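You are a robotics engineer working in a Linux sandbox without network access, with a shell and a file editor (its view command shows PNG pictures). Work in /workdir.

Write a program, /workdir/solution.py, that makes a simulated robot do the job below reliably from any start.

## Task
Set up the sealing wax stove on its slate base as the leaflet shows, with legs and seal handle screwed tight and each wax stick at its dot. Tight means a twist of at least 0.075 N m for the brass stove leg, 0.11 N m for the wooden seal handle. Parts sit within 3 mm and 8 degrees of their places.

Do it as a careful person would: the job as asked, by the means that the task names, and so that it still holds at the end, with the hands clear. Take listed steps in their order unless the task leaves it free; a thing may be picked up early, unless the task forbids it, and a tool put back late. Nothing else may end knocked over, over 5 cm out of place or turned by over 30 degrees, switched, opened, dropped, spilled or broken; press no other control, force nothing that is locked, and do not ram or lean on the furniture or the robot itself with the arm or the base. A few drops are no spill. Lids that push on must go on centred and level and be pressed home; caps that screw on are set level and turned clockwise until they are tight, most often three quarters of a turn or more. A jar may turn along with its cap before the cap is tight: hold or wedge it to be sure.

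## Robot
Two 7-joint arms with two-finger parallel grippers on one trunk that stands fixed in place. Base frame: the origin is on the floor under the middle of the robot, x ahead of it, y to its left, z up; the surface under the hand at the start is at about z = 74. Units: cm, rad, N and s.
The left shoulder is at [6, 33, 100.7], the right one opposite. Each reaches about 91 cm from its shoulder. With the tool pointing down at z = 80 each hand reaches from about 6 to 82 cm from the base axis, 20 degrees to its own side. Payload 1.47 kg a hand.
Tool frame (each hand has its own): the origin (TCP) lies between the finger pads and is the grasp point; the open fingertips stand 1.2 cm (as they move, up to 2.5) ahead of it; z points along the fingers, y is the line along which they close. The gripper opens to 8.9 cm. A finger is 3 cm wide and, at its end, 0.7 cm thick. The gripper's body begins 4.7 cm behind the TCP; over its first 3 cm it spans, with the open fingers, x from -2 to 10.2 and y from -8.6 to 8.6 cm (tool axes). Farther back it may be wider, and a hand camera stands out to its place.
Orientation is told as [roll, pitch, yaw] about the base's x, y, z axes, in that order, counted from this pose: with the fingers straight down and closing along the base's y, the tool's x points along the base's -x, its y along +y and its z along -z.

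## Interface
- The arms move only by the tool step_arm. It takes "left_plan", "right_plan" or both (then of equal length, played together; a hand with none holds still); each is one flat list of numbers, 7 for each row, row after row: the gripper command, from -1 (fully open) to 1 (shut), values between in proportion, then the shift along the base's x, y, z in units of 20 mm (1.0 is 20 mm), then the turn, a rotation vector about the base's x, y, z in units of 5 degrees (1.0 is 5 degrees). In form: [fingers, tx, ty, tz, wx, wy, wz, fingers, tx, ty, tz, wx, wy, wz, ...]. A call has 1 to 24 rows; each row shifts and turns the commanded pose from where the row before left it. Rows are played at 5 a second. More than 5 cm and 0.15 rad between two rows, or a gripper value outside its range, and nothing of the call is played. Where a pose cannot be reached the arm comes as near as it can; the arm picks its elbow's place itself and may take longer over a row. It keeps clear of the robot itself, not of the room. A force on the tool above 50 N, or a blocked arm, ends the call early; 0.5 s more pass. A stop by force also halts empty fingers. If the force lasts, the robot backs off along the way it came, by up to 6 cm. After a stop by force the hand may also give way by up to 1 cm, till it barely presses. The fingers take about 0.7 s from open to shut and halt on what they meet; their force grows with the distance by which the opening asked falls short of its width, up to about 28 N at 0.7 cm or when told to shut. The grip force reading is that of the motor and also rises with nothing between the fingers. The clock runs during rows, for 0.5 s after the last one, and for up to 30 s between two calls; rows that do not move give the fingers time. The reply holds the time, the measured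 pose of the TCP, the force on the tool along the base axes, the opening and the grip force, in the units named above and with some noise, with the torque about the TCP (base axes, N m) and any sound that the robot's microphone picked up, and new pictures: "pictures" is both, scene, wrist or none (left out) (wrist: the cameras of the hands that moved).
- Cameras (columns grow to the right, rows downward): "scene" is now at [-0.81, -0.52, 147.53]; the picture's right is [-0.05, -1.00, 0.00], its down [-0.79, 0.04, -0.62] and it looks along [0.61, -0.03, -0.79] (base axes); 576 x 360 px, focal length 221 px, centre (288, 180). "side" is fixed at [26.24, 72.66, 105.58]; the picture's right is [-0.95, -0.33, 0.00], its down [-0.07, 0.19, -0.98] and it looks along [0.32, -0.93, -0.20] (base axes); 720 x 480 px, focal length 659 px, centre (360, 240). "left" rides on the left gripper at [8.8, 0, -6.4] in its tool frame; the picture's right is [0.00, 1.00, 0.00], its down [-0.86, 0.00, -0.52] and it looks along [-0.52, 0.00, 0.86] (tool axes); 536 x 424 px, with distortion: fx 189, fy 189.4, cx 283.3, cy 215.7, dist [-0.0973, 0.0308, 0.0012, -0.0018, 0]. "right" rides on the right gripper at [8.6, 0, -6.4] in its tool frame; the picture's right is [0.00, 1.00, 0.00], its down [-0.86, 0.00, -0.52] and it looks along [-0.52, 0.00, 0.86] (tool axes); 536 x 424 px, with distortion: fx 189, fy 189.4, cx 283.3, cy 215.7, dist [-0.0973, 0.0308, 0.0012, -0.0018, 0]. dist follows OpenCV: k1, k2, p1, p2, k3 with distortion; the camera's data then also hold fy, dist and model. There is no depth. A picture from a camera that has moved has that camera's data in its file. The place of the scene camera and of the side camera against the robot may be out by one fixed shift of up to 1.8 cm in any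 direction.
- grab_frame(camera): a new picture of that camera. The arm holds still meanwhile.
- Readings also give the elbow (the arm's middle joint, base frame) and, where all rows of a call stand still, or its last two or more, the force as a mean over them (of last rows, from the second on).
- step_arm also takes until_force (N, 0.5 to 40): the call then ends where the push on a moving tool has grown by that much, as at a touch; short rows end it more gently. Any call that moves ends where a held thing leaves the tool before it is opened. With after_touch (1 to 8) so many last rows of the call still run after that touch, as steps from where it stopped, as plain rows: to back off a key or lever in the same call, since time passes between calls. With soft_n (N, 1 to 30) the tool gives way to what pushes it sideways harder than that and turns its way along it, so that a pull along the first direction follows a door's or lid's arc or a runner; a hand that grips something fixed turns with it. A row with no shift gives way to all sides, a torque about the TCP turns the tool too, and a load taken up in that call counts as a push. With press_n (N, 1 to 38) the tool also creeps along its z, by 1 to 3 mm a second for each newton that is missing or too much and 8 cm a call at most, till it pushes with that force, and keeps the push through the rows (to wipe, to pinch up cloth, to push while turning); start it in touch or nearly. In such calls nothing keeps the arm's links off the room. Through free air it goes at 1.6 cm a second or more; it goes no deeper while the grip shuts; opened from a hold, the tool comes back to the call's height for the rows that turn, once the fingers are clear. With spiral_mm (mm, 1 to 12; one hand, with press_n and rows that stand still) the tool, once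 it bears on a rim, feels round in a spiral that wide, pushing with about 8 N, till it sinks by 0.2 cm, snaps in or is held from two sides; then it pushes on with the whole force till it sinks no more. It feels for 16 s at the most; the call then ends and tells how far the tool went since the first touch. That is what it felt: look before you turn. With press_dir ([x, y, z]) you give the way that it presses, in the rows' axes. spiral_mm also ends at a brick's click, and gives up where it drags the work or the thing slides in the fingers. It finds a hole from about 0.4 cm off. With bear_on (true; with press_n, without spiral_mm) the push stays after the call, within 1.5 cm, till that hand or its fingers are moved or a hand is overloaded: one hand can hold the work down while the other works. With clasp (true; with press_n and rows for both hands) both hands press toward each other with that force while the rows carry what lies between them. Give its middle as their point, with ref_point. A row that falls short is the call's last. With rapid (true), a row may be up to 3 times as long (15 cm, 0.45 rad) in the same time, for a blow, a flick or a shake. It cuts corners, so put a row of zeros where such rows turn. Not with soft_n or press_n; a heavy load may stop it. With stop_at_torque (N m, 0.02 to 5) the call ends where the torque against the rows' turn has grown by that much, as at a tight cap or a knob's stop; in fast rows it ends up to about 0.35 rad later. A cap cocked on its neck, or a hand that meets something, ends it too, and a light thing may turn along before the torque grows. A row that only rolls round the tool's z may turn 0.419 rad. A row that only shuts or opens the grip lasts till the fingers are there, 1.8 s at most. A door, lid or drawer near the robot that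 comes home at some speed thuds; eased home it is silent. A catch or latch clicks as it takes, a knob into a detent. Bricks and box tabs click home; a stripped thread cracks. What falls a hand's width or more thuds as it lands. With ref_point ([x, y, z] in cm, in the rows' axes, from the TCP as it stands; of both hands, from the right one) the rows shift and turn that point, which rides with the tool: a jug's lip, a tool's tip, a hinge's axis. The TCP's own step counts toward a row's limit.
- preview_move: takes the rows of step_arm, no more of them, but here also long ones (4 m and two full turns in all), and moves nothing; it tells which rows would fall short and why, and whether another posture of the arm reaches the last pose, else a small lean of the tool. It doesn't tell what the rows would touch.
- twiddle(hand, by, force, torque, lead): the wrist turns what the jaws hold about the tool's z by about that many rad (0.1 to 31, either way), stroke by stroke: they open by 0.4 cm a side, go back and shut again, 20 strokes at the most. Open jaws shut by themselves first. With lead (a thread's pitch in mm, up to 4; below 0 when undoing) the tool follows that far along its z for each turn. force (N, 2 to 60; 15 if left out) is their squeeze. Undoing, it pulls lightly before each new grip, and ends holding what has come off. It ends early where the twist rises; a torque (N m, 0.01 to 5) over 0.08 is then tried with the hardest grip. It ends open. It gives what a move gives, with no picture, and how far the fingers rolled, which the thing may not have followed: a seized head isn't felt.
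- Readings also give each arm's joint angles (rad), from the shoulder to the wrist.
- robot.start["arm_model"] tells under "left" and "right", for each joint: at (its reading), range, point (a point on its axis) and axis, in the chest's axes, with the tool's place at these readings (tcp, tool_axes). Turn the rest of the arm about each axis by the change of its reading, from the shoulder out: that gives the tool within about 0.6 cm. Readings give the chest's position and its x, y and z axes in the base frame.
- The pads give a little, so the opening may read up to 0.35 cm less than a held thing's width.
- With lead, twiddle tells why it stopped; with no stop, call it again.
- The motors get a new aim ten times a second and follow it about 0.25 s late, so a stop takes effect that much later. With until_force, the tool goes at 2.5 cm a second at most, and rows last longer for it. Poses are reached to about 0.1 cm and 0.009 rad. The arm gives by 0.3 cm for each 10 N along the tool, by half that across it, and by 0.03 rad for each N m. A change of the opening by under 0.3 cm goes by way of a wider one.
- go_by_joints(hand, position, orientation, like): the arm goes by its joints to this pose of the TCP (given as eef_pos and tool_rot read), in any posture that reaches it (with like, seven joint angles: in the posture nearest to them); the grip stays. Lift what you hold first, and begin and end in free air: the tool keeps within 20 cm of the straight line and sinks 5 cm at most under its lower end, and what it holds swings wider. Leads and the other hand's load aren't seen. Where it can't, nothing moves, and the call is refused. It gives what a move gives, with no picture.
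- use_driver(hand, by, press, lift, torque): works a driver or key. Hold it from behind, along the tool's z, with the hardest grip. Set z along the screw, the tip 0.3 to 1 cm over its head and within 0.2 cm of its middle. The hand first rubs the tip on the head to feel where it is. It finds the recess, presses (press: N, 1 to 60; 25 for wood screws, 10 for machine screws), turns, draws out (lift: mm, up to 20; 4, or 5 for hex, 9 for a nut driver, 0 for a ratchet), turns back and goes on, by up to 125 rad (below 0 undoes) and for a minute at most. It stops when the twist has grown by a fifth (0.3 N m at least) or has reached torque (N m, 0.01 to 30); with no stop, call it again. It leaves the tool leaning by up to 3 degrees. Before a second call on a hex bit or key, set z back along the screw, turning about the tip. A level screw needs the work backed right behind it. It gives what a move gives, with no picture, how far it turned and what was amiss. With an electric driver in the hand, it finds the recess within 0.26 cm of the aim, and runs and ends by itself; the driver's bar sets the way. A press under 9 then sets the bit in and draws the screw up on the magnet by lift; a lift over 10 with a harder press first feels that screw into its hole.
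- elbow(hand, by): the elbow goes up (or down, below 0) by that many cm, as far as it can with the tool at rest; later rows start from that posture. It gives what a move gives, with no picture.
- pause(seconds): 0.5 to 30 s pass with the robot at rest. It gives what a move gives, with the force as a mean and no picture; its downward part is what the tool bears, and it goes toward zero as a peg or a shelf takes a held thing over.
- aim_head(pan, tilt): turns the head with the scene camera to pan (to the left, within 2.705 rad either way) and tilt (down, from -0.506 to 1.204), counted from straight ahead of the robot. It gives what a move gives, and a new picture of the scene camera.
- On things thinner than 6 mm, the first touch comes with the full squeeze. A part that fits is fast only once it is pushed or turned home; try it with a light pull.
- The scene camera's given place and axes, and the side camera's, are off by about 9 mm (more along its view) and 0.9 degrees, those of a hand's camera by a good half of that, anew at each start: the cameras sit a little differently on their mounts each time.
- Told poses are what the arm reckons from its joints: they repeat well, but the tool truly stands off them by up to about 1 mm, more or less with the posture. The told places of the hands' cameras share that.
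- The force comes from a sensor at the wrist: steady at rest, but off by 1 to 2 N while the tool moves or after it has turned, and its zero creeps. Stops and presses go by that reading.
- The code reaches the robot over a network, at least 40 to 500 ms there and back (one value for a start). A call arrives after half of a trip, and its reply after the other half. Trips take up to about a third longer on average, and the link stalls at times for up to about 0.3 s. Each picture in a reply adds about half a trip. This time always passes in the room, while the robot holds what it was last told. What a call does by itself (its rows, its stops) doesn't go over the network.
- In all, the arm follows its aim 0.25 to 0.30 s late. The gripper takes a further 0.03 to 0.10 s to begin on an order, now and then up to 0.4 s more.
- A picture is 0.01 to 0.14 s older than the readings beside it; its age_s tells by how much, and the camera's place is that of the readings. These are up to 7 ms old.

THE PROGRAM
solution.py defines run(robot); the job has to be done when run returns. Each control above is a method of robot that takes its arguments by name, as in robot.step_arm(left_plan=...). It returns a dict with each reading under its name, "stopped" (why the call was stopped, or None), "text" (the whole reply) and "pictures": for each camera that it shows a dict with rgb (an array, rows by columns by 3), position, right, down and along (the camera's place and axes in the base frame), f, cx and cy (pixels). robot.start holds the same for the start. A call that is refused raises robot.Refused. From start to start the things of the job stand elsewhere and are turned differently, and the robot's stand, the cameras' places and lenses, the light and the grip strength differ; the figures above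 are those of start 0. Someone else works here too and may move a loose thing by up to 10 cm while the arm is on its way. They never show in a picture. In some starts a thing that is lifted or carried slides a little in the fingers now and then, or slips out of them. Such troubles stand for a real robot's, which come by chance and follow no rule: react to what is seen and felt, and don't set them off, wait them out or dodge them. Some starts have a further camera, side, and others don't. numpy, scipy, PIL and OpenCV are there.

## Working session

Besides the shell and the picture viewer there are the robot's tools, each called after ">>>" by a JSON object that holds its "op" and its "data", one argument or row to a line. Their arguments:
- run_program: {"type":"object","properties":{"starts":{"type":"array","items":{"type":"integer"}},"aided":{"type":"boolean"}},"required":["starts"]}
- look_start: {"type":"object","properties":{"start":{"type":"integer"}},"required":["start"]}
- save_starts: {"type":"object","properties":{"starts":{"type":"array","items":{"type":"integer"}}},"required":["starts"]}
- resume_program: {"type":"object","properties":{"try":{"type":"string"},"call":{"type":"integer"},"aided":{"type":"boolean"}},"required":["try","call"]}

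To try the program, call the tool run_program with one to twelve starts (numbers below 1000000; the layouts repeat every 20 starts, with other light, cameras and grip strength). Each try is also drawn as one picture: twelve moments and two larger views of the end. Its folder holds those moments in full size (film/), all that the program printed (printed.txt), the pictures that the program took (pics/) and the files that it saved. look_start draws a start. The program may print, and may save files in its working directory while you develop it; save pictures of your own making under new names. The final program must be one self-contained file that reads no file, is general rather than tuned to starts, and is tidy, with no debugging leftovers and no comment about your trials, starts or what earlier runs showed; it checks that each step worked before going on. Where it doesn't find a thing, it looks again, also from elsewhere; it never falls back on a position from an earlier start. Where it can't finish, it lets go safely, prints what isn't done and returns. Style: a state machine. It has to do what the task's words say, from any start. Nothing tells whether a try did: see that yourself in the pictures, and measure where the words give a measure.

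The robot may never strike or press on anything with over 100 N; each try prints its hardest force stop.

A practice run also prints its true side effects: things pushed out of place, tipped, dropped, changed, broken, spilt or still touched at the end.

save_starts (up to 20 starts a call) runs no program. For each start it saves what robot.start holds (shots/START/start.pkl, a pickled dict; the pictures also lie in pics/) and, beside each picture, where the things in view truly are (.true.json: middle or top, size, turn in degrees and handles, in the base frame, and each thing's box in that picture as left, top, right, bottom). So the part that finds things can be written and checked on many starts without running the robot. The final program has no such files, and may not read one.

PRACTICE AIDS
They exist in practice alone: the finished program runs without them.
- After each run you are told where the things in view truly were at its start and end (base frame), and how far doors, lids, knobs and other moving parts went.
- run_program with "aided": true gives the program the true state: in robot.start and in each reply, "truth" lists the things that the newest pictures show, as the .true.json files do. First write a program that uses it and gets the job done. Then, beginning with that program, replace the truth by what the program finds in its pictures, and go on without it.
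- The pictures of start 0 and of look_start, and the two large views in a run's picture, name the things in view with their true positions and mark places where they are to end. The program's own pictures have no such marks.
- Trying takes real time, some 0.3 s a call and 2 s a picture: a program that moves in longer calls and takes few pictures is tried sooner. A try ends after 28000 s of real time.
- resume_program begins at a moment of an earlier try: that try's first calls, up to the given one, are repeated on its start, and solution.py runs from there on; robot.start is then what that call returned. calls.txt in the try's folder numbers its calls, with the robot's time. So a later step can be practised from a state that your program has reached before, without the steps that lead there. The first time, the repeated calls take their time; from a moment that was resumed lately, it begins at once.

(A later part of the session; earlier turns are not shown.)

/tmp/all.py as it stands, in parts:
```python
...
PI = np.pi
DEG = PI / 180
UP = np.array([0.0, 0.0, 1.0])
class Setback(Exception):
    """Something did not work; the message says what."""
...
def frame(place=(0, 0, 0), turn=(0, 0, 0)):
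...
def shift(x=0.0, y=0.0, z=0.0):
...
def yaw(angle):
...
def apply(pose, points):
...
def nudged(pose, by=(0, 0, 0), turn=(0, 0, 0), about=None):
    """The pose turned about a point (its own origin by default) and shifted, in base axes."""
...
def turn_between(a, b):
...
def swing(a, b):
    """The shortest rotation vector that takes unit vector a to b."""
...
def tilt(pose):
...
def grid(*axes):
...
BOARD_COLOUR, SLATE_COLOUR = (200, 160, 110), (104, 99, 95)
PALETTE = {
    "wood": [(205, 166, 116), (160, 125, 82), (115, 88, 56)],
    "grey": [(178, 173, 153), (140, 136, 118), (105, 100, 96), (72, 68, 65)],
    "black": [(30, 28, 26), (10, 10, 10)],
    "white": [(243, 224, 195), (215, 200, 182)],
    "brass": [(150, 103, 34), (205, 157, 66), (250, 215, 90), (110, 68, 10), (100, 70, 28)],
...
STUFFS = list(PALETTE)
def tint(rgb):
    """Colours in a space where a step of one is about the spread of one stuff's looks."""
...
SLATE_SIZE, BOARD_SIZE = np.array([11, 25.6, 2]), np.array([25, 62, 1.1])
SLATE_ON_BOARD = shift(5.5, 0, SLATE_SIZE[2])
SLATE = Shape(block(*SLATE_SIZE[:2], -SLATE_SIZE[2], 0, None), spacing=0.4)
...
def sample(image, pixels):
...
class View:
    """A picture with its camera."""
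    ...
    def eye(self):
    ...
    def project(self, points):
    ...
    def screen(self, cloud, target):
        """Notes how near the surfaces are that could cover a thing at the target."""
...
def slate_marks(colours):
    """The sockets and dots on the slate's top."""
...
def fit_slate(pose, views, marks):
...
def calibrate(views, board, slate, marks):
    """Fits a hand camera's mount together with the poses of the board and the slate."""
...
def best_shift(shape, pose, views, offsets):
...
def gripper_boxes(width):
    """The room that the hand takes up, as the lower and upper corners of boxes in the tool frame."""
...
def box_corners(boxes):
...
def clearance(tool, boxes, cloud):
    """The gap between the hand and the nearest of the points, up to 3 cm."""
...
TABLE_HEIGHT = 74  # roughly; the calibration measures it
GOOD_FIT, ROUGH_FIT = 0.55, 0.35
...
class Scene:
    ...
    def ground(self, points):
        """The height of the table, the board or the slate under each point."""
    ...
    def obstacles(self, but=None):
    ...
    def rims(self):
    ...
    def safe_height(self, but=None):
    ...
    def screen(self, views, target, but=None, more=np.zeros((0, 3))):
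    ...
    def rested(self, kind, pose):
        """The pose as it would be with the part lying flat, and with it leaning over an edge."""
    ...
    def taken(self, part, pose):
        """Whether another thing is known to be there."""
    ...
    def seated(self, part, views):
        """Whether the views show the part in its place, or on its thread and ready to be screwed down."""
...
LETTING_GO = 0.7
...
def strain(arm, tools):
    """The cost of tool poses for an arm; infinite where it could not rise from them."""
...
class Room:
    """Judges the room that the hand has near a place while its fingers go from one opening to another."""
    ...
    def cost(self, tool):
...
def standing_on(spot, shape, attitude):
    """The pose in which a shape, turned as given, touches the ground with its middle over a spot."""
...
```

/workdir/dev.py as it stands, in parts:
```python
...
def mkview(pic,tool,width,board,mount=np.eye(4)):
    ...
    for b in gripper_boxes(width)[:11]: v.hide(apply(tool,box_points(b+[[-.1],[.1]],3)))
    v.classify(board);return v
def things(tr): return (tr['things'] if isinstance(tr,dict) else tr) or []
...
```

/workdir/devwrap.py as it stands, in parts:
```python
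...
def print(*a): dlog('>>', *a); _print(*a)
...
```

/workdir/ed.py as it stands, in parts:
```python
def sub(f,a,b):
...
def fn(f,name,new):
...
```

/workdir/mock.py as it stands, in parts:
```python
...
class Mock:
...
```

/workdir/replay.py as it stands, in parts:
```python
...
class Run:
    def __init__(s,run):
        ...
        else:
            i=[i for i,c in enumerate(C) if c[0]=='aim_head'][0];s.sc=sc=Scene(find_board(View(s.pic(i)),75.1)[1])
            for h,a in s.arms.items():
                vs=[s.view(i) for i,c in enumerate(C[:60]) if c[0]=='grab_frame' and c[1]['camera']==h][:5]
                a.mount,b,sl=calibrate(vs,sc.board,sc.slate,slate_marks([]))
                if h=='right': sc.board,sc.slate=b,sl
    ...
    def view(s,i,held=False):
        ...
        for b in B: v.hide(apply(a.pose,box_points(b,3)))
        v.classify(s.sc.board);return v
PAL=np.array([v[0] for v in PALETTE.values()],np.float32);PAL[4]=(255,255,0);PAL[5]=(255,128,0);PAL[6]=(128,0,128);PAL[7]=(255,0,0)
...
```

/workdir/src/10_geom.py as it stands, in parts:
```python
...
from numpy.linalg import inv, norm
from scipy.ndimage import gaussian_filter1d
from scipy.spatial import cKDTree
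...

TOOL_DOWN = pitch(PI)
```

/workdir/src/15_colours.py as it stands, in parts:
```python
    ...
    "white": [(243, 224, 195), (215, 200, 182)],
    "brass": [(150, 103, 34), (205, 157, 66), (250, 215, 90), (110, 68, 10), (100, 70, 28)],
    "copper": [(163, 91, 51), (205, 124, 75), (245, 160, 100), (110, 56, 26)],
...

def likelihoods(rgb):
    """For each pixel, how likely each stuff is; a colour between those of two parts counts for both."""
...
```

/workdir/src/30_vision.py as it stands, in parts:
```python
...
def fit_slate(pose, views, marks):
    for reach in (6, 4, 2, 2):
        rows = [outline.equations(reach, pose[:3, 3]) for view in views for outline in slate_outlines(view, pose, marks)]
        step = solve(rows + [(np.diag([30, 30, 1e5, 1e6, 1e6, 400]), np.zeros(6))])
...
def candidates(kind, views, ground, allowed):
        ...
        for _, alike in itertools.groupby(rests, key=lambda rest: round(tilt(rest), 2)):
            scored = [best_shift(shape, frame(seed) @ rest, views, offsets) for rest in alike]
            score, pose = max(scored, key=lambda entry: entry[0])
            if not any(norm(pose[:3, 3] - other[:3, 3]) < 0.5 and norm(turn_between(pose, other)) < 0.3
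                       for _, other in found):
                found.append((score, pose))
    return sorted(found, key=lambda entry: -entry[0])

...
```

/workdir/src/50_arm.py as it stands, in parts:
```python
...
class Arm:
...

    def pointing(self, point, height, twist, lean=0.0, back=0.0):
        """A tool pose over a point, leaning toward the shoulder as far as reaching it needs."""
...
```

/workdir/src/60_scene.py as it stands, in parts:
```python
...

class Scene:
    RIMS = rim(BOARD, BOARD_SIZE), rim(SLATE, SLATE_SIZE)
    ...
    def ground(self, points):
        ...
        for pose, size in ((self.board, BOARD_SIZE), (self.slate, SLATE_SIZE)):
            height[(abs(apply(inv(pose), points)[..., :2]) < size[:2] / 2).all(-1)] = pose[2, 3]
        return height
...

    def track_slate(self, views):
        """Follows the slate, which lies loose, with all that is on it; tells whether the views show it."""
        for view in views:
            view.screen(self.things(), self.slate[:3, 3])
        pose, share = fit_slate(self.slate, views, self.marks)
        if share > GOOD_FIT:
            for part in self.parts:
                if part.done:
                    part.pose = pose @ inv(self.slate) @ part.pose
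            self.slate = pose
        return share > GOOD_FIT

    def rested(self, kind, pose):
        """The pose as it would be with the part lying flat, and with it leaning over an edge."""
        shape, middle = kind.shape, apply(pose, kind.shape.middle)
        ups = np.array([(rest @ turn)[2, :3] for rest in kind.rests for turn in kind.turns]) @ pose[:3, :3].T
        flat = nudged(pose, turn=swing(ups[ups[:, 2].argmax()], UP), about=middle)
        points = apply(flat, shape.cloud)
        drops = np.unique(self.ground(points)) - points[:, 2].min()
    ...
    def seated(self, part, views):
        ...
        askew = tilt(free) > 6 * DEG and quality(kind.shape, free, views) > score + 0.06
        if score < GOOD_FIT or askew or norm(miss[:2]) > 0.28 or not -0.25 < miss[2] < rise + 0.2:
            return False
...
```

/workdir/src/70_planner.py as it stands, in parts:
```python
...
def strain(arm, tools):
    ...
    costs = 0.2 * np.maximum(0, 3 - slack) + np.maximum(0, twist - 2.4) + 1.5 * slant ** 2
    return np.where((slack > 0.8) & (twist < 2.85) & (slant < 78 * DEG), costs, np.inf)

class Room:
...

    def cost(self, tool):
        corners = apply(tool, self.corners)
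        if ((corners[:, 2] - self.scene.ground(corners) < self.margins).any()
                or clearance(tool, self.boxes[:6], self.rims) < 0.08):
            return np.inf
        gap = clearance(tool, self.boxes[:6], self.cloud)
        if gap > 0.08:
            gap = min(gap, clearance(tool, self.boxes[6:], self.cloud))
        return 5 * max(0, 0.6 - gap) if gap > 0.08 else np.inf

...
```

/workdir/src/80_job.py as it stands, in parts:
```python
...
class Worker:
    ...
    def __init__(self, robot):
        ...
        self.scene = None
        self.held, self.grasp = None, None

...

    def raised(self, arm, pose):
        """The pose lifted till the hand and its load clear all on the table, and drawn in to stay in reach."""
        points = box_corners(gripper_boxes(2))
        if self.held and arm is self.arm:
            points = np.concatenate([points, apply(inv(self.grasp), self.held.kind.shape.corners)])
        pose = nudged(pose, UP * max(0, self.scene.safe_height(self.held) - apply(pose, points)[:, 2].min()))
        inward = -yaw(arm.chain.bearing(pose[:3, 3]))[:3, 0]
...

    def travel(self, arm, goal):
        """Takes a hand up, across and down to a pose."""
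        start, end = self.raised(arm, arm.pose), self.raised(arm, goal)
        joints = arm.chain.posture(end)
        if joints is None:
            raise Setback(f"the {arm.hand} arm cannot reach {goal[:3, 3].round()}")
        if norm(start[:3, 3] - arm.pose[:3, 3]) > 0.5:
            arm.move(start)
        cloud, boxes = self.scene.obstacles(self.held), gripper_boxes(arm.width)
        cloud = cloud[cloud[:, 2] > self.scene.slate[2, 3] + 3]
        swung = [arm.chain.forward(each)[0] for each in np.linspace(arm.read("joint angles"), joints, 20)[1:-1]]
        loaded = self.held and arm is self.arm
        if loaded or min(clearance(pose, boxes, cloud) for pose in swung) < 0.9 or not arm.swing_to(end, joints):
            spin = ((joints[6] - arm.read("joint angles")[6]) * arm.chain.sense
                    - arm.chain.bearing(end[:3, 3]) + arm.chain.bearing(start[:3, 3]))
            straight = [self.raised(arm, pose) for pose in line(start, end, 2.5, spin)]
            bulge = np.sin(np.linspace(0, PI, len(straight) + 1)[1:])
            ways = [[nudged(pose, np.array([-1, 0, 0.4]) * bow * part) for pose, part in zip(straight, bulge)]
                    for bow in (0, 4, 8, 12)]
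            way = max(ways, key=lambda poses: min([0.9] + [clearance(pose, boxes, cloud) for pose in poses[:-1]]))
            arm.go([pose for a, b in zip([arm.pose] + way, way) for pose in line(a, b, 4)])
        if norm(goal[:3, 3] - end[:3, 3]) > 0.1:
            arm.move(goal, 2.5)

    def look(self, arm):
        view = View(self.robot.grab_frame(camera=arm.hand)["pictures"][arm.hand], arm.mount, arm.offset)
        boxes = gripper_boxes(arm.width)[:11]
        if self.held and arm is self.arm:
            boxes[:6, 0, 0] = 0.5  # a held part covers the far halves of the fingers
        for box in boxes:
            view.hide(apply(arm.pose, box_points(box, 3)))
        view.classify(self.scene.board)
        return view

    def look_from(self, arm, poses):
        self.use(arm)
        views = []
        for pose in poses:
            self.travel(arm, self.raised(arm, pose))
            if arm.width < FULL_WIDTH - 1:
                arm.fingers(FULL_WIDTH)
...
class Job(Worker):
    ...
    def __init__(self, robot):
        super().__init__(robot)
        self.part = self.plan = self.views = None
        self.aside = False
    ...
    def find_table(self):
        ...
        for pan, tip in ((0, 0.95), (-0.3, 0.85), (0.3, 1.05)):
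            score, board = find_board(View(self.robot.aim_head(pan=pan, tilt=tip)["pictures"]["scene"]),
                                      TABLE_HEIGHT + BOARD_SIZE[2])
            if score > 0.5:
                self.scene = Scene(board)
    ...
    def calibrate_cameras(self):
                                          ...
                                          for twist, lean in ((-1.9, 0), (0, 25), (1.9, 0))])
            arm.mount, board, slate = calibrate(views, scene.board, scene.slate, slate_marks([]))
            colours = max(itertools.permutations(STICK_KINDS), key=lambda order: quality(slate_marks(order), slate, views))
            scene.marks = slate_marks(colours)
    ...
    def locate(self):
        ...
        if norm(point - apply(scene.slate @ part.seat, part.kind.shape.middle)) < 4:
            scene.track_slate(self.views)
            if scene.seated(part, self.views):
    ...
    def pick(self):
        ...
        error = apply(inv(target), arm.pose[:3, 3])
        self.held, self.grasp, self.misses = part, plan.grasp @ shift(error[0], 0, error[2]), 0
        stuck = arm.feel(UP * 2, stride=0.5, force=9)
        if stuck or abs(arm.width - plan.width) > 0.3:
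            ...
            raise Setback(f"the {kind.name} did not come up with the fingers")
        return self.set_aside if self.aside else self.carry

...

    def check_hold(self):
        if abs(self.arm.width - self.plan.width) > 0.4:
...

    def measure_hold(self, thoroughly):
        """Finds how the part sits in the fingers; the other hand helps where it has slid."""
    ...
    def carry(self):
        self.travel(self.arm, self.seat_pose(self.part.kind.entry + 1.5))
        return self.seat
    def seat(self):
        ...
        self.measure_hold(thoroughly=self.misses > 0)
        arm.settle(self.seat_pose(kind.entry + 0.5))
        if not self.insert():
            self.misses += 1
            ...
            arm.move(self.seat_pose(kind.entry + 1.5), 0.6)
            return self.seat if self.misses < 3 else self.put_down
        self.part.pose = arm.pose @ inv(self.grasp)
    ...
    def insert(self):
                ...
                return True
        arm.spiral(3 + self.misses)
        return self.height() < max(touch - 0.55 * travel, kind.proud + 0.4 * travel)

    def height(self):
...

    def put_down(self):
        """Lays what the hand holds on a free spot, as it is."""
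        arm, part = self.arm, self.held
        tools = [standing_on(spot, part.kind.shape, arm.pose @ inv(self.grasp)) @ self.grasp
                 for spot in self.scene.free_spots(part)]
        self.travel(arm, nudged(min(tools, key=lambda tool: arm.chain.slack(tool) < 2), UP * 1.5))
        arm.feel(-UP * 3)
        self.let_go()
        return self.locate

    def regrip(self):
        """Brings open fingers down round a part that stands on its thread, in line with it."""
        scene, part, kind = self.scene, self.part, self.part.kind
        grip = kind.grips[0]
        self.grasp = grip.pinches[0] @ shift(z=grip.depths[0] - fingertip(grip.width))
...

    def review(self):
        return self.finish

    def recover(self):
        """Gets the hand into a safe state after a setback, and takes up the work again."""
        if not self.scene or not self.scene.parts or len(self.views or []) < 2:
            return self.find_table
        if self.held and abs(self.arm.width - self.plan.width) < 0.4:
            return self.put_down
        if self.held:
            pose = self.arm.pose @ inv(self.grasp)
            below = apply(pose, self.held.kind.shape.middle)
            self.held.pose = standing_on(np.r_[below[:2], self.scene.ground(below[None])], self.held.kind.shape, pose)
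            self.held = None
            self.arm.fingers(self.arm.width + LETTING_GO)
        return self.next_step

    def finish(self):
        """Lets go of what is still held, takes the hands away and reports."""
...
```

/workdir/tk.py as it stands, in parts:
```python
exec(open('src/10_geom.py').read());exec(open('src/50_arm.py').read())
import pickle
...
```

View /workdir/v/a.jpg

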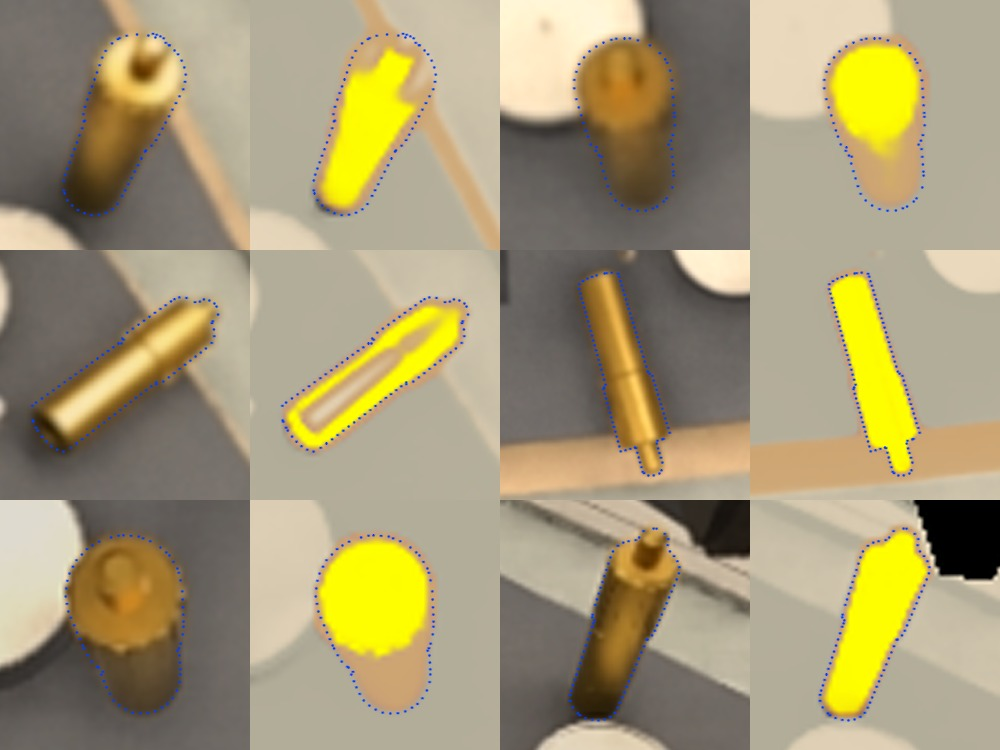

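```bash
cd /workdir && grep -h "trivet" runs/010_start17/log.txt | head -4 | cut -c1-120; python3 - <<'EOF'
from ed import *
fn('15','likelihoods','''
def likelihoods(rgb, over_slate):
    """For each pixel, how likely each stuff is; a colour between those of two parts counts for both."""
    tints, wood, brass = tint(rgb), STUFFS.index("wood"), STUFFS.index("brass")
    layers = np.array([np.max([(1 + ((tints - sample) ** 2).sum(-1) / 6) ** -5 for sample in tint(samples)], axis=0)
                       for samples in PALETTE.values()])
    layers[brass] += layers[wood] * over_slate  # brass that mirrors the slate has the colour of wood
    layers[wood] *= 1 - over_slate
    rivals = np.ones((len(STUFFS),) * 2, np.float32)
    rivals[brass:, brass:] = 0.25
    np.fill_diagonal(rivals, 1)
    return layers / np.tensordot(rivals, layers, 1)
''')
sub('15','(110, 68, 10), (100, 70, 28)]','(252, 232, 160), (110, 68, 10), (100, 70, 28),\n              (62, 45, 20)]')
fn('30','hide','''
    def cover(self, points):
        """A mask of what lies behind a convex body."""
        hull = cv2.convexHull(self.project(points).round().astype(np.int32))
        return cv2.fillConvexPoly(np.zeros_like(self.free), hull, 1)

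    def hide(self, points):
        self.free *= 1 - self.cover(points)
''')
fn('30','classify','''
    def classify(self, board, slate):
        """Evens out light and colour cast by the board and the slate, and tells the stuffs apart."""
        spots = apply(board, grid(np.linspace(-12, 12, 25), np.linspace(-30, 30, 61), [0])[:, :, 0])
        on_slate = within(spots, slate, SLATE_SIZE)[..., None]
        pixels = self.project(spots + on_slate * UP * SLATE_SIZE[2])
        gains = np.where(on_slate, SLATE_COLOUR, BOARD_COLOUR) / np.maximum(sample(self.rgb, pixels), 10)
        gains = gains[sample(self.free, pixels) == 1]
        if len(gains) > 30:
            self.rgb *= np.median(gains, axis=0)
        over_slate = cv2.erode(self.cover(apply(slate, SLATE.cloud[SLATE.cloud[:, 2] == 0])), np.ones((7, 7)))
        self.stuff = likelihoods(cv2.GaussianBlur(self.rgb, (0, 0), 0.6), over_slate) * self.free
''')
sub('10','''TOOL_DOWN = ''','''def within(points, pose, size):
    """Which points lie over or under a slab."""
    return (abs(apply(inv(pose), points)[..., :2]) < size[:2] / 2).all(-1)


TOOL_DOWN = ''')
sub('60','height[(abs(apply(inv(pose), points)[..., :2]) < size[:2] / 2).all(-1)] = pose[2, 3]','height[within(points, pose, size)] = pose[2, 3]')
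fn('30','find_board','''
def find_slab(views, looks, pattern, size, guess, reach, turn):
    """The rough pose near a guess at which the looks of the views best follow a pattern, and a score."""
    spots, area = (grid(*[np.arange(-half, half + 0.1, 0.4) for half in size[:2] / 2 + more], [0])[:, :, 0]
                   for more in (3, 3 + reach))
    template, found = pattern(spots).astype(np.float32), []
    images = [looks(*np.moveaxis(view.rgb, -1, 0)) * view.free for view in views]
    for angle in np.arange(-turn, turn + DEG, 1.5 * DEG):
        plane = guess @ yaw(angle)
        pixels = [view.project(apply(plane, area)) for view in views]
        mosaic = sum(map(sample, images, pixels)) / (sum(map(sample, [view.free for view in views], pixels)) + 0.01)
        scores = cv2.matchTemplate(mosaic, template, cv2.TM_CCOEFF_NORMED)
        corner = area[np.unravel_index(scores.argmax(), scores.shape)]
        found.append((float(scores.max()), plane @ frame(corner - spots[0, 0])))
    return max(found, key=lambda entry: entry[0])


def find_board(views, guess, reach, turn):
    """The board is warmer in colour than the table round it and the slate on it."""
    return find_slab(views, lambda red, green, blue: (red - blue) / (red + blue + 30) - 0.15,
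                     lambda spots: within(spots, np.eye(4), BOARD_SIZE) & ~within(spots, SLATE_ON_BOARD, SLATE_SIZE),
                     BOARD_SIZE, guess, reach, turn)


def find_slate(views, guess, reach, turn):
    """The slate is a darker grey than all round it."""
    return find_slab(views, lambda red, green, blue: ((abs(green - 98) < 28) & (red < 1.3 * blue)) - np.float32(0.4),
                     lambda spots: within(spots, np.eye(4), SLATE_SIZE), SLATE_SIZE, guess, reach, turn)
''')
sub('30','''    for reach in (6, 4, 2, 2):
        rows = [outline''','''    for reach in (8, 6, 4, 2, 2):
        rows = [outline''')
sub('30','''            scored = [best_shift(shape, frame(seed) @ rest, views, offsets) for rest in alike]
            score, pose = max(scored, key=lambda entry: entry[0])
            if not any(norm(pose[:3, 3] - other[:3, 3]) < 0.5 and norm(turn_between(pose, other)) < 0.3
                       for _, other in found):
                found.append((score, pose))
''','''            scored = sorted((best_shift(shape, frame(seed) @ rest, views, offsets) for rest in alike),
                            key=lambda entry: -entry[0])
            reversed_ = [entry for entry in scored if norm(turn_between(entry[1], scored[0][1])) > 130 * DEG]
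            for score, pose in scored[:1] + reversed_[:1]:
                if not any(norm(pose[:3, 3] - other[:3, 3]) < 0.5 and norm(turn_between(pose, other)) < 0.3
                           for _, other in found):
                    found.append((score * (1.25 if tilt(pose) < 0.2 else 1), pose))
''')
# ---- scene
fn('60','track_slate','''
    def track_slate(self, views):
        """Follows the slate, which lies loose, with all that is on it."""
        for view in views:
            view.screen(self.things(), self.slate[:3, 3])
        pose, share = fit_slate(self.slate, views, self.marks)
        if share < GOOD_FIT:
            pose, share = fit_slate(find_slate(views, self.slate, 12, 42 * DEG)[1], views, self.marks)
            if share < GOOD_FIT + 0.1:
                return
        for part in self.parts:
            if part.done:
                part.pose = pose @ inv(self.slate) @ part.pose
        self.slate = pose
''')
fn('60','free_spots','''
    def free_spots(self, part, roomy=8):
        """Places on the board with room round them, the best first."""
        spots = apply(self.board, grid(np.arange(-8, 9, 1.0), np.arange(-27, 28, 1.0), [0]).reshape(-1, 3))
        crowd = np.concatenate([self.things(part), apply(self.slate, SLATE.cloud)])
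        room = cKDTree(crowd[:, :2]).query(spots[:, :2])[0]
        chosen = []
        for spot in spots[np.argsort(0.1 * norm(spots - part.middle, axis=1) - np.minimum(room, roomy))[:400]]:
            if all(norm(spot - other) > 7 for other in chosen):
                chosen.append(spot)
        return chosen[:4]
''')
sub('60','if score < GOOD_FIT or askew','if score < GOOD_FIT - 0.1 or askew')
# ---- worker
fn('80','raised','''
    def raised(self, arm, pose):
        """The pose lifted till the hand clears all on the table, and drawn in to stay in reach."""
        lowest = apply(pose, box_corners(gripper_boxes(2)))[:, 2].min()
        return arm.in_reach(nudged(pose, UP * max(0, self.scene.safe_height(self.held) - lowest)))
''')
sub('50','''    def pointing(self''','''    def in_reach(self, pose):
        inward = -yaw(self.chain.bearing(pose[:3, 3]))[:3, 0]
        return nudged(pose, 1.1 * inward * max(0, 0.8 - self.chain.slack(pose)))

    def ways_to(self, pose, bows):
        """Rows of poses to a goal, bowed toward the robot; the wrist turns the way round that its range allows."""
        joints = self.chain.posture(self.in_reach(pose))
        if joints is None:
            raise Setback(f"the {self.hand} arm cannot reach {pose[:3, 3].round()}")
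        spin = ((joints[6] - self.read("joint angles")[6]) * self.chain.sense
                - self.chain.bearing(pose[:3, 3]) + self.chain.bearing(self.aim[:3, 3]))
        straight = [self.aim] + line(self.aim, pose, 2, spin)
        bulge = np.sin(np.linspace(0, PI, len(straight)))
        return [[nudged(each, (-bow * part, 0, 0)) for each, part in zip(straight, bulge)] for bow in bows]

    def pointing(self''')
fn('80','travel','''
    def travel(self, arm, goal):
        """Takes an empty hand up, across and down to a pose."""
        start, end = self.raised(arm, arm.aim), self.raised(arm, goal)
        if norm(start[:3, 3] - arm.aim[:3, 3]) > 0.5:
            arm.move(start)
        ways, joints = arm.ways_to(end, (0, 4, 8, 12)), arm.chain.posture(end)
        cloud, boxes = self.scene.obstacles(self.held), gripper_boxes(arm.width)
        cloud = cloud[cloud[:, 2] > self.scene.slate[2, 3] + 3]

        def room(poses):
            return min([0.9] + [clearance(pose, boxes, cloud) for pose in poses[1:-1]])

        swung = [arm.chain.forward(each)[0] for each in np.linspace(arm.read("joint angles"), joints, 20)]
        if room(swung) < 0.9 or not arm.swing_to(end, joints):
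            arm.go(through(arm.aim, max(([self.raised(arm, pose) for pose in way] for way in ways), key=room)[1:]))
        if norm(goal[:3, 3] - end[:3, 3]) > 0.1:
            arm.move(goal, 2.5)

    def carry_to(self, goal, margin=2.0):
        """Takes the held part to a pose, no higher than need be, and checks the hold on the way."""
        arm, scene = self.arm, self.scene
        load = apply(inv(self.grasp), self.held.kind.shape.corners)
        boxes = np.concatenate([gripper_boxes(arm.width), [[load.min(0) - margin + 1, load.max(0) + margin - 1]]])
        corners, cloud = box_corners(boxes), np.concatenate([scene.obstacles(self.held), scene.rims()])

        def lift(pose):
            points = apply(pose, corners)
            height = max(0, (scene.ground(points) + 1 - points[:, 2]).max())
            while height < 14 and clearance(nudged(pose, UP * height), boxes, cloud) < 1:
                height += 1
            return height

        def lifted(way):
            heights = maximum_filter1d([pose[2, 3] + lift(pose) for pose in way], 3)
            return [arm.in_reach(nudged(pose, UP * (height - pose[2, 3]))) for pose, height in zip(way, heights)]

        ways = [lifted(way) for way in arm.ways_to(goal, (0, 4, 8))]
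        way = ways[np.argmin([np.mean(each, axis=0)[2, 3] + 0.5 * number for number, each in enumerate(ways)])]
        for leg in [way[:1]] + [way[first:first + 5] for first in range(1, len(way), 5)] + [[goal]]:
            arm.go(through(arm.aim, leg, 2.5))
            self.check_hold()

    def check_hold(self):
        if abs(self.arm.width - self.hold_width) > 0.3:
            raise Setback(f"the {self.held.kind.name} has slipped in the fingers")
''')
s=open('src/80_job.py').read()
a=s.rindex('    def check_hold');b=s.index('    def measure_hold');s=s[:a]+s[b:];open('src/80_job.py','w').write(s)
sub('80','self.held, self.grasp = None, None','self.held = self.grasp = self.hold_width = None')
sub('10','import gaussian_filter1d','import gaussian_filter1d, maximum_filter1d')
open('src/50_arm.py','a').write('''def through(start, poses, stride=4.0):
    return [pose for a, b in zip([start] + poses, poses) for pose in line(a, b, stride)]


''')
sub('80','view.classify(self.scene.board)','view.classify(self.scene.board, self.scene.slate)')
sub('80','''            score, board = find_board(View(self.robot.aim_head(pan=pan, tilt=tip)["pictures"]["scene"]),
                                      TABLE_HEIGHT + BOARD_SIZE[2])
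''','''            view = View(self.robot.aim_head(pan=pan, tilt=tip)["pictures"]["scene"])
            score, board = find_board([view], shift(52, 0, TABLE_HEIGHT + BOARD_SIZE[2]), 30, 30 * DEG)
''')
sub('80','''            arm.mount, board, slate = calibrate(views, scene.board, scene.slate, slate_marks([]))
''','''            board = scene.board if scene.parts else find_board(views, scene.board, 8, 6 * DEG)[1]
            slate = find_slate(views, board @ SLATE_ON_BOARD, 12, 42 * DEG)[1]
            for view in views:
                view.classify(board, slate)
            arm.mount, board, slate = calibrate(views, board, slate, slate_marks([]))
''')
sub('80','''        self.held, self.grasp, self.misses = part, plan.grasp @ shift(error[0], 0, error[2]), 0
''','''        self.held, self.grasp, self.hold_width = part, plan.grasp @ shift(error[0], 0, error[2]), arm.width
        self.misses = 0
''')
sub('80','self.travel(self.arm, self.seat_pose(self.part.kind.entry + 1.5))','self.carry_to(self.seat_pose(self.part.kind.entry + 1.5))')
sub('80','''        arm.settle(self.seat_pose(kind.entry + 0.5))
''','''        if not np.isfinite(self.cramp(self.seat_pose(kind.proud), lenient=True)):
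            print(f"The {kind.name} sits too askew in the fingers.")
            return self.put_down
        arm.settle(self.seat_pose(kind.entry + 0.5))
''')
sub('80','''        arm.spiral(3 + self.misses)
        return self.height() < max(touch - 0.55 * travel, kind.proud + 0.4 * travel)
''','''        for millimetres in (1.5, 3.5):
            arm.spiral(millimetres)
            if self.height() < max(touch - 0.55 * travel, kind.proud + 0.4 * travel):
                return True
        return False
''')
fn('80','set_aside','''
    def cramp(self, tool, lenient=False):
        """The cost of letting go of the held part at a tool pose."""
        room = Room(self.scene, self.held, tool[:3, 3], self.hold_width, self.hold_width + LETTING_GO * (not lenient))
        if lenient:
            return room.cost(nudged(tool, UP * 0.4), least=-0.15)
        return room.cost(tool) + strain(self.arm, tool) if self.arm.chain.posture(tool) is not None else np.inf

    def set_aside(self):
        """Stands the part on a free spot, to take hold of it anew."""
        self.carry_to(nudged(self.plan.goal, UP * 2.5) @ self.grasp)
        self.measure_hold(thoroughly=True)
        if not np.isfinite(self.cramp(self.plan.goal @ self.grasp, lenient=True)):
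            return self.put_down
        self.arm.move(nudged(self.plan.goal, UP * 1.2) @ self.grasp, 1)
        self.arm.feel(-UP * 2)
        self.let_go()
        return self.locate
''')
fn('80','put_down','''
    def put_down(self):
        """Lays what the hand holds on a free spot nearby, with the side up that it had when it was taken."""
        arm, part, shape = self.arm, self.held, self.held.kind.shape
        self.hold_width, part.pose = arm.width, arm.pose @ inv(self.grasp)
        level = nudged(part.pose, turn=swing(part.pose[:3, :3] @ self.side_up, UP))
        tools = [standing_on(spot, shape, yaw(angle * DEG) @ level) @ self.grasp
                 for spot in self.scene.free_spots(part, 4.5) for angle in (0, -40, 40, -80, 80)]
        tool = next((tool for tool in tools if np.isfinite(self.cramp(tool))), tools[0])
        self.carry_to(nudged(tool, UP * 3.2), margin=3)
        arm.feel(-UP * 4.5, stride=0.25)
        self.let_go()
        return self.locate
''')
sub('80','''        self.misses = 0
        stuck''','''        self.misses, self.side_up = 0, (scene.rested(kind, part.pose, np.inf))[0][2, :3]
        stuck''')
sub('80','(scene.rested(kind, part.pose, np.inf))[0][2, :3]','laid_flat(kind, part.pose)[2, :3]')
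sub('80','self.part = self.plan = self.views = None','self.part = self.plan = self.views = self.side_up = None')
sub('60','''        ups = np.array([(rest @ turn)[2, :3] for rest in kind.rests for turn in kind.turns]) @ pose[:3, :3].T
        flat = nudged(pose, turn=swing(ups[ups[:, 2].argmax()], UP), about=middle)
''','''        flat = laid_flat(kind, pose)
''')
sub('60','''class Scene:''','''def laid_flat(kind, pose):
    """The pose turned to the nearest way in which the part can stand or lie."""
    ups = np.array([(rest @ turn)[2, :3] for rest in kind.rests for turn in kind.turns]) @ pose[:3, :3].T
    return nudged(pose, turn=swing(ups[ups[:, 2].argmax()], UP), about=apply(pose, kind.shape.middle))


class Scene:''')
sub('70','def cost(self, tool):','def cost(self, tool, least=0.08):')
sub('70','self.rims) < 0.08','self.rims) < least')
sub('70','        if gap > 0.08:','        if gap > least:')
sub('70','if gap > 0.08 else','if gap > least else')
sub('70','slant < 78 * DEG','slant < 66 * DEG')
fn('80','review','''
    def review(self):
        """Looks over the finished stove; a part that no view shows in its place is taken up again."""
        scene = self.scene
        self.reviews += 1
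        doubtful = list(scene.parts)
        for twist in (0, 1.6, -1.6):
            if doubtful:
                point = np.mean([part.middle for part in doubtful], axis=0)
                arm = max(self.arms, key=lambda each: -norm(each.chain.shoulder - point) + 5 * (each is self.arm))
                views = self.look_from(arm, [arm.pointing(point, 13, twist + side, back=3) for side in (-0.8, 0.8)])
                scene.track_slate(views)
                doubtful = [part for part in doubtful if not scene.seated(part, views)]
        for part in doubtful:
            print(f"The {part.kind.name} is not seen in its place.")
            part.done = False
        return self.next_step if doubtful and self.reviews < 3 else self.finish
''')
sub('80','if self.held and abs(self.arm.width - self.plan.width) < 0.4:','if self.held and self.arm.width > 0.25:')
sub('80','self.arm.fingers(self.arm.width + LETTING_GO)\n','self.arm.fingers(LETTING_GO)\n')
sub('replay.py','v.classify(s.sc.board)','v.classify(s.sc.board,s.sc.slate)')
sub('replay.py','find_board(View(s.pic(i)),75.1)','find_board([View(s.pic(i))],shift(52,0,75.1),30,30*DEG)')
sub('replay.py','''a.mount,b,sl=calibrate(vs,sc.board,sc.slate,slate_marks([]))''','''b=find_board(vs,sc.board,8,6*DEG) if h=='right' else (0,sc.board);sl=find_slate(vs,b[1]@SLATE_ON_BOARD,12,42*DEG);[v.classify(b[1],sl[1]) for v in vs];s.rough=(b[0],b[1][:2,3],sl[0],sl[1][:2,3]) if h=='right' else s.rough
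                a.mount,b,sl=calibrate(vs,b[1],sl[1],slate_marks([]));s.rough+=(fit_slate(sl,vs,slate_marks(['red','green']))[1],)''')
sub('replay.py',"            for h,a in s.arms.items():\n","            for h,a in s.arms.items():\n                if not any(c[1].get('camera')==h for c in C[:60]): continue\n")
sub('dev.py','v.classify(board)','v.classify(board,board@SLATE_ON_BOARD)')
EOF
rm -f /tmp/cal_*; cat > d10.py <<'EOF'
from replay import *
for r in ('010_start1','010_start4','010_start7','010_start8','010_start12','010_start17','009_start0','009_start2','009_start9'):
    R=Run(r);print(r,*[np.round(x,2) for x in R.rough],R.sc.board[:3,3],R.sc.slate[:3,3],R.arms['left'].offset)
EOF
(python3 d10.py & python3 mock.py 9; wait)
```

```text
    trivet at [61.1  26.02 74.6 ] tilt 0.0 err [ 0.   -0.08  0.  ] true tilt 0 dyaw 0.6
[115] t=384 cpu=24 locate trivet
    search trivet True [0.81 0.86] at [61.05 26.01 74.61] tilt 0.0 err [-0.05 -0.09  0.01] true tilt 0 dyaw 0.4
[121] t=392 cpu=25 pick trivet
['9'] sim 706s real 52s bad []
010_start1 0.8 [ 42.78 -16.64] 0.95 [ 48.28 -17.04] 0.86 [ 42.31 -16.91  75.04] [ 47.79 -16.95  77.04] [0. 0. 0.]
010_start4 0.83 [47.19 -2.39] 0.94 [52.7  -2.65] 0.93 0.96 [47.16 -2.08 75.07] [52.65 -2.09 77.07] [-0.09 -0.02 -0.18]
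010_start7 0.78 [62.  -7.2] 0.96 [67.5 -7.2] 0.94 0.92 [62.2  -7.26 75.16] [67.7  -7.16 77.16] [-0.05 -0.12  0.01]
010_start8 0.8 [62.49  2.93] 0.96 [67.99  2.93] 0.94 0.95 [62.26  3.08 75.09] [67.76  3.05 77.09] [ 0.1  -0.02  0.03]
010_start12 0.78 [56.83  2.84] 0.93 [62.33  2.84] 0.85 0.93 [57.26  2.98 74.82] [62.77  2.99 76.82] [ 0.05 -0.08 -0.42]
010_start17 0.77 [42.4 -1.6] 0.96 [47.9 -1.6] 0.94 0.95 [42.26 -1.79 75.29] [47.74 -1.85 77.29] [0.   0.16 0.1 ]
009_start0 0.78 [ 56.85 -12.06] 0.92 [ 62.34 -12.46] 0.94 0.96 [ 57.31 -11.96  75.04] [ 62.8  -11.98  77.04] [ 0.13  0.02 -0.07]
009_start2 0.79 [ 52.  -12.4] 0.95 [ 57.5 -12.8] 0.94 0.94 [ 52.16 -12.02  75.05] [ 57.66 -12.07  77.05] [-0.1  -0.15 -0.12]
009_start9 0.82 [47.03 -7.43] 0.95 [52.53 -7.43] 0.91 0.96 [47.26 -7.04 75.1 ] [52.75 -7.06 77.1 ] [ 0.03 -0.07 -0.06]
```

```bash
cd /workdir && wc -l src/*.py && cat build.sh
```

```text
   95 src/10_geom.py
   38 src/15_colours.py
   56 src/20_shapes.py
   39 src/25_models.py
   87 src/27_kinds.py
  329 src/30_vision.py
   38 src/40_gripper.py
  209 src/50_arm.py
  156 src/60_scene.py
  112 src/70_planner.py
  513 src/80_job.py
 1672 total
#!/bin/bash
cd /workdir; cat src/*.py > solution.py
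if [ "$1" = dev ]; then cat devwrap.py >> solution.py; fi
python3 -c "import time;t=time.time();import solution;print('built',round(time.time()-t,1),'s')"
```

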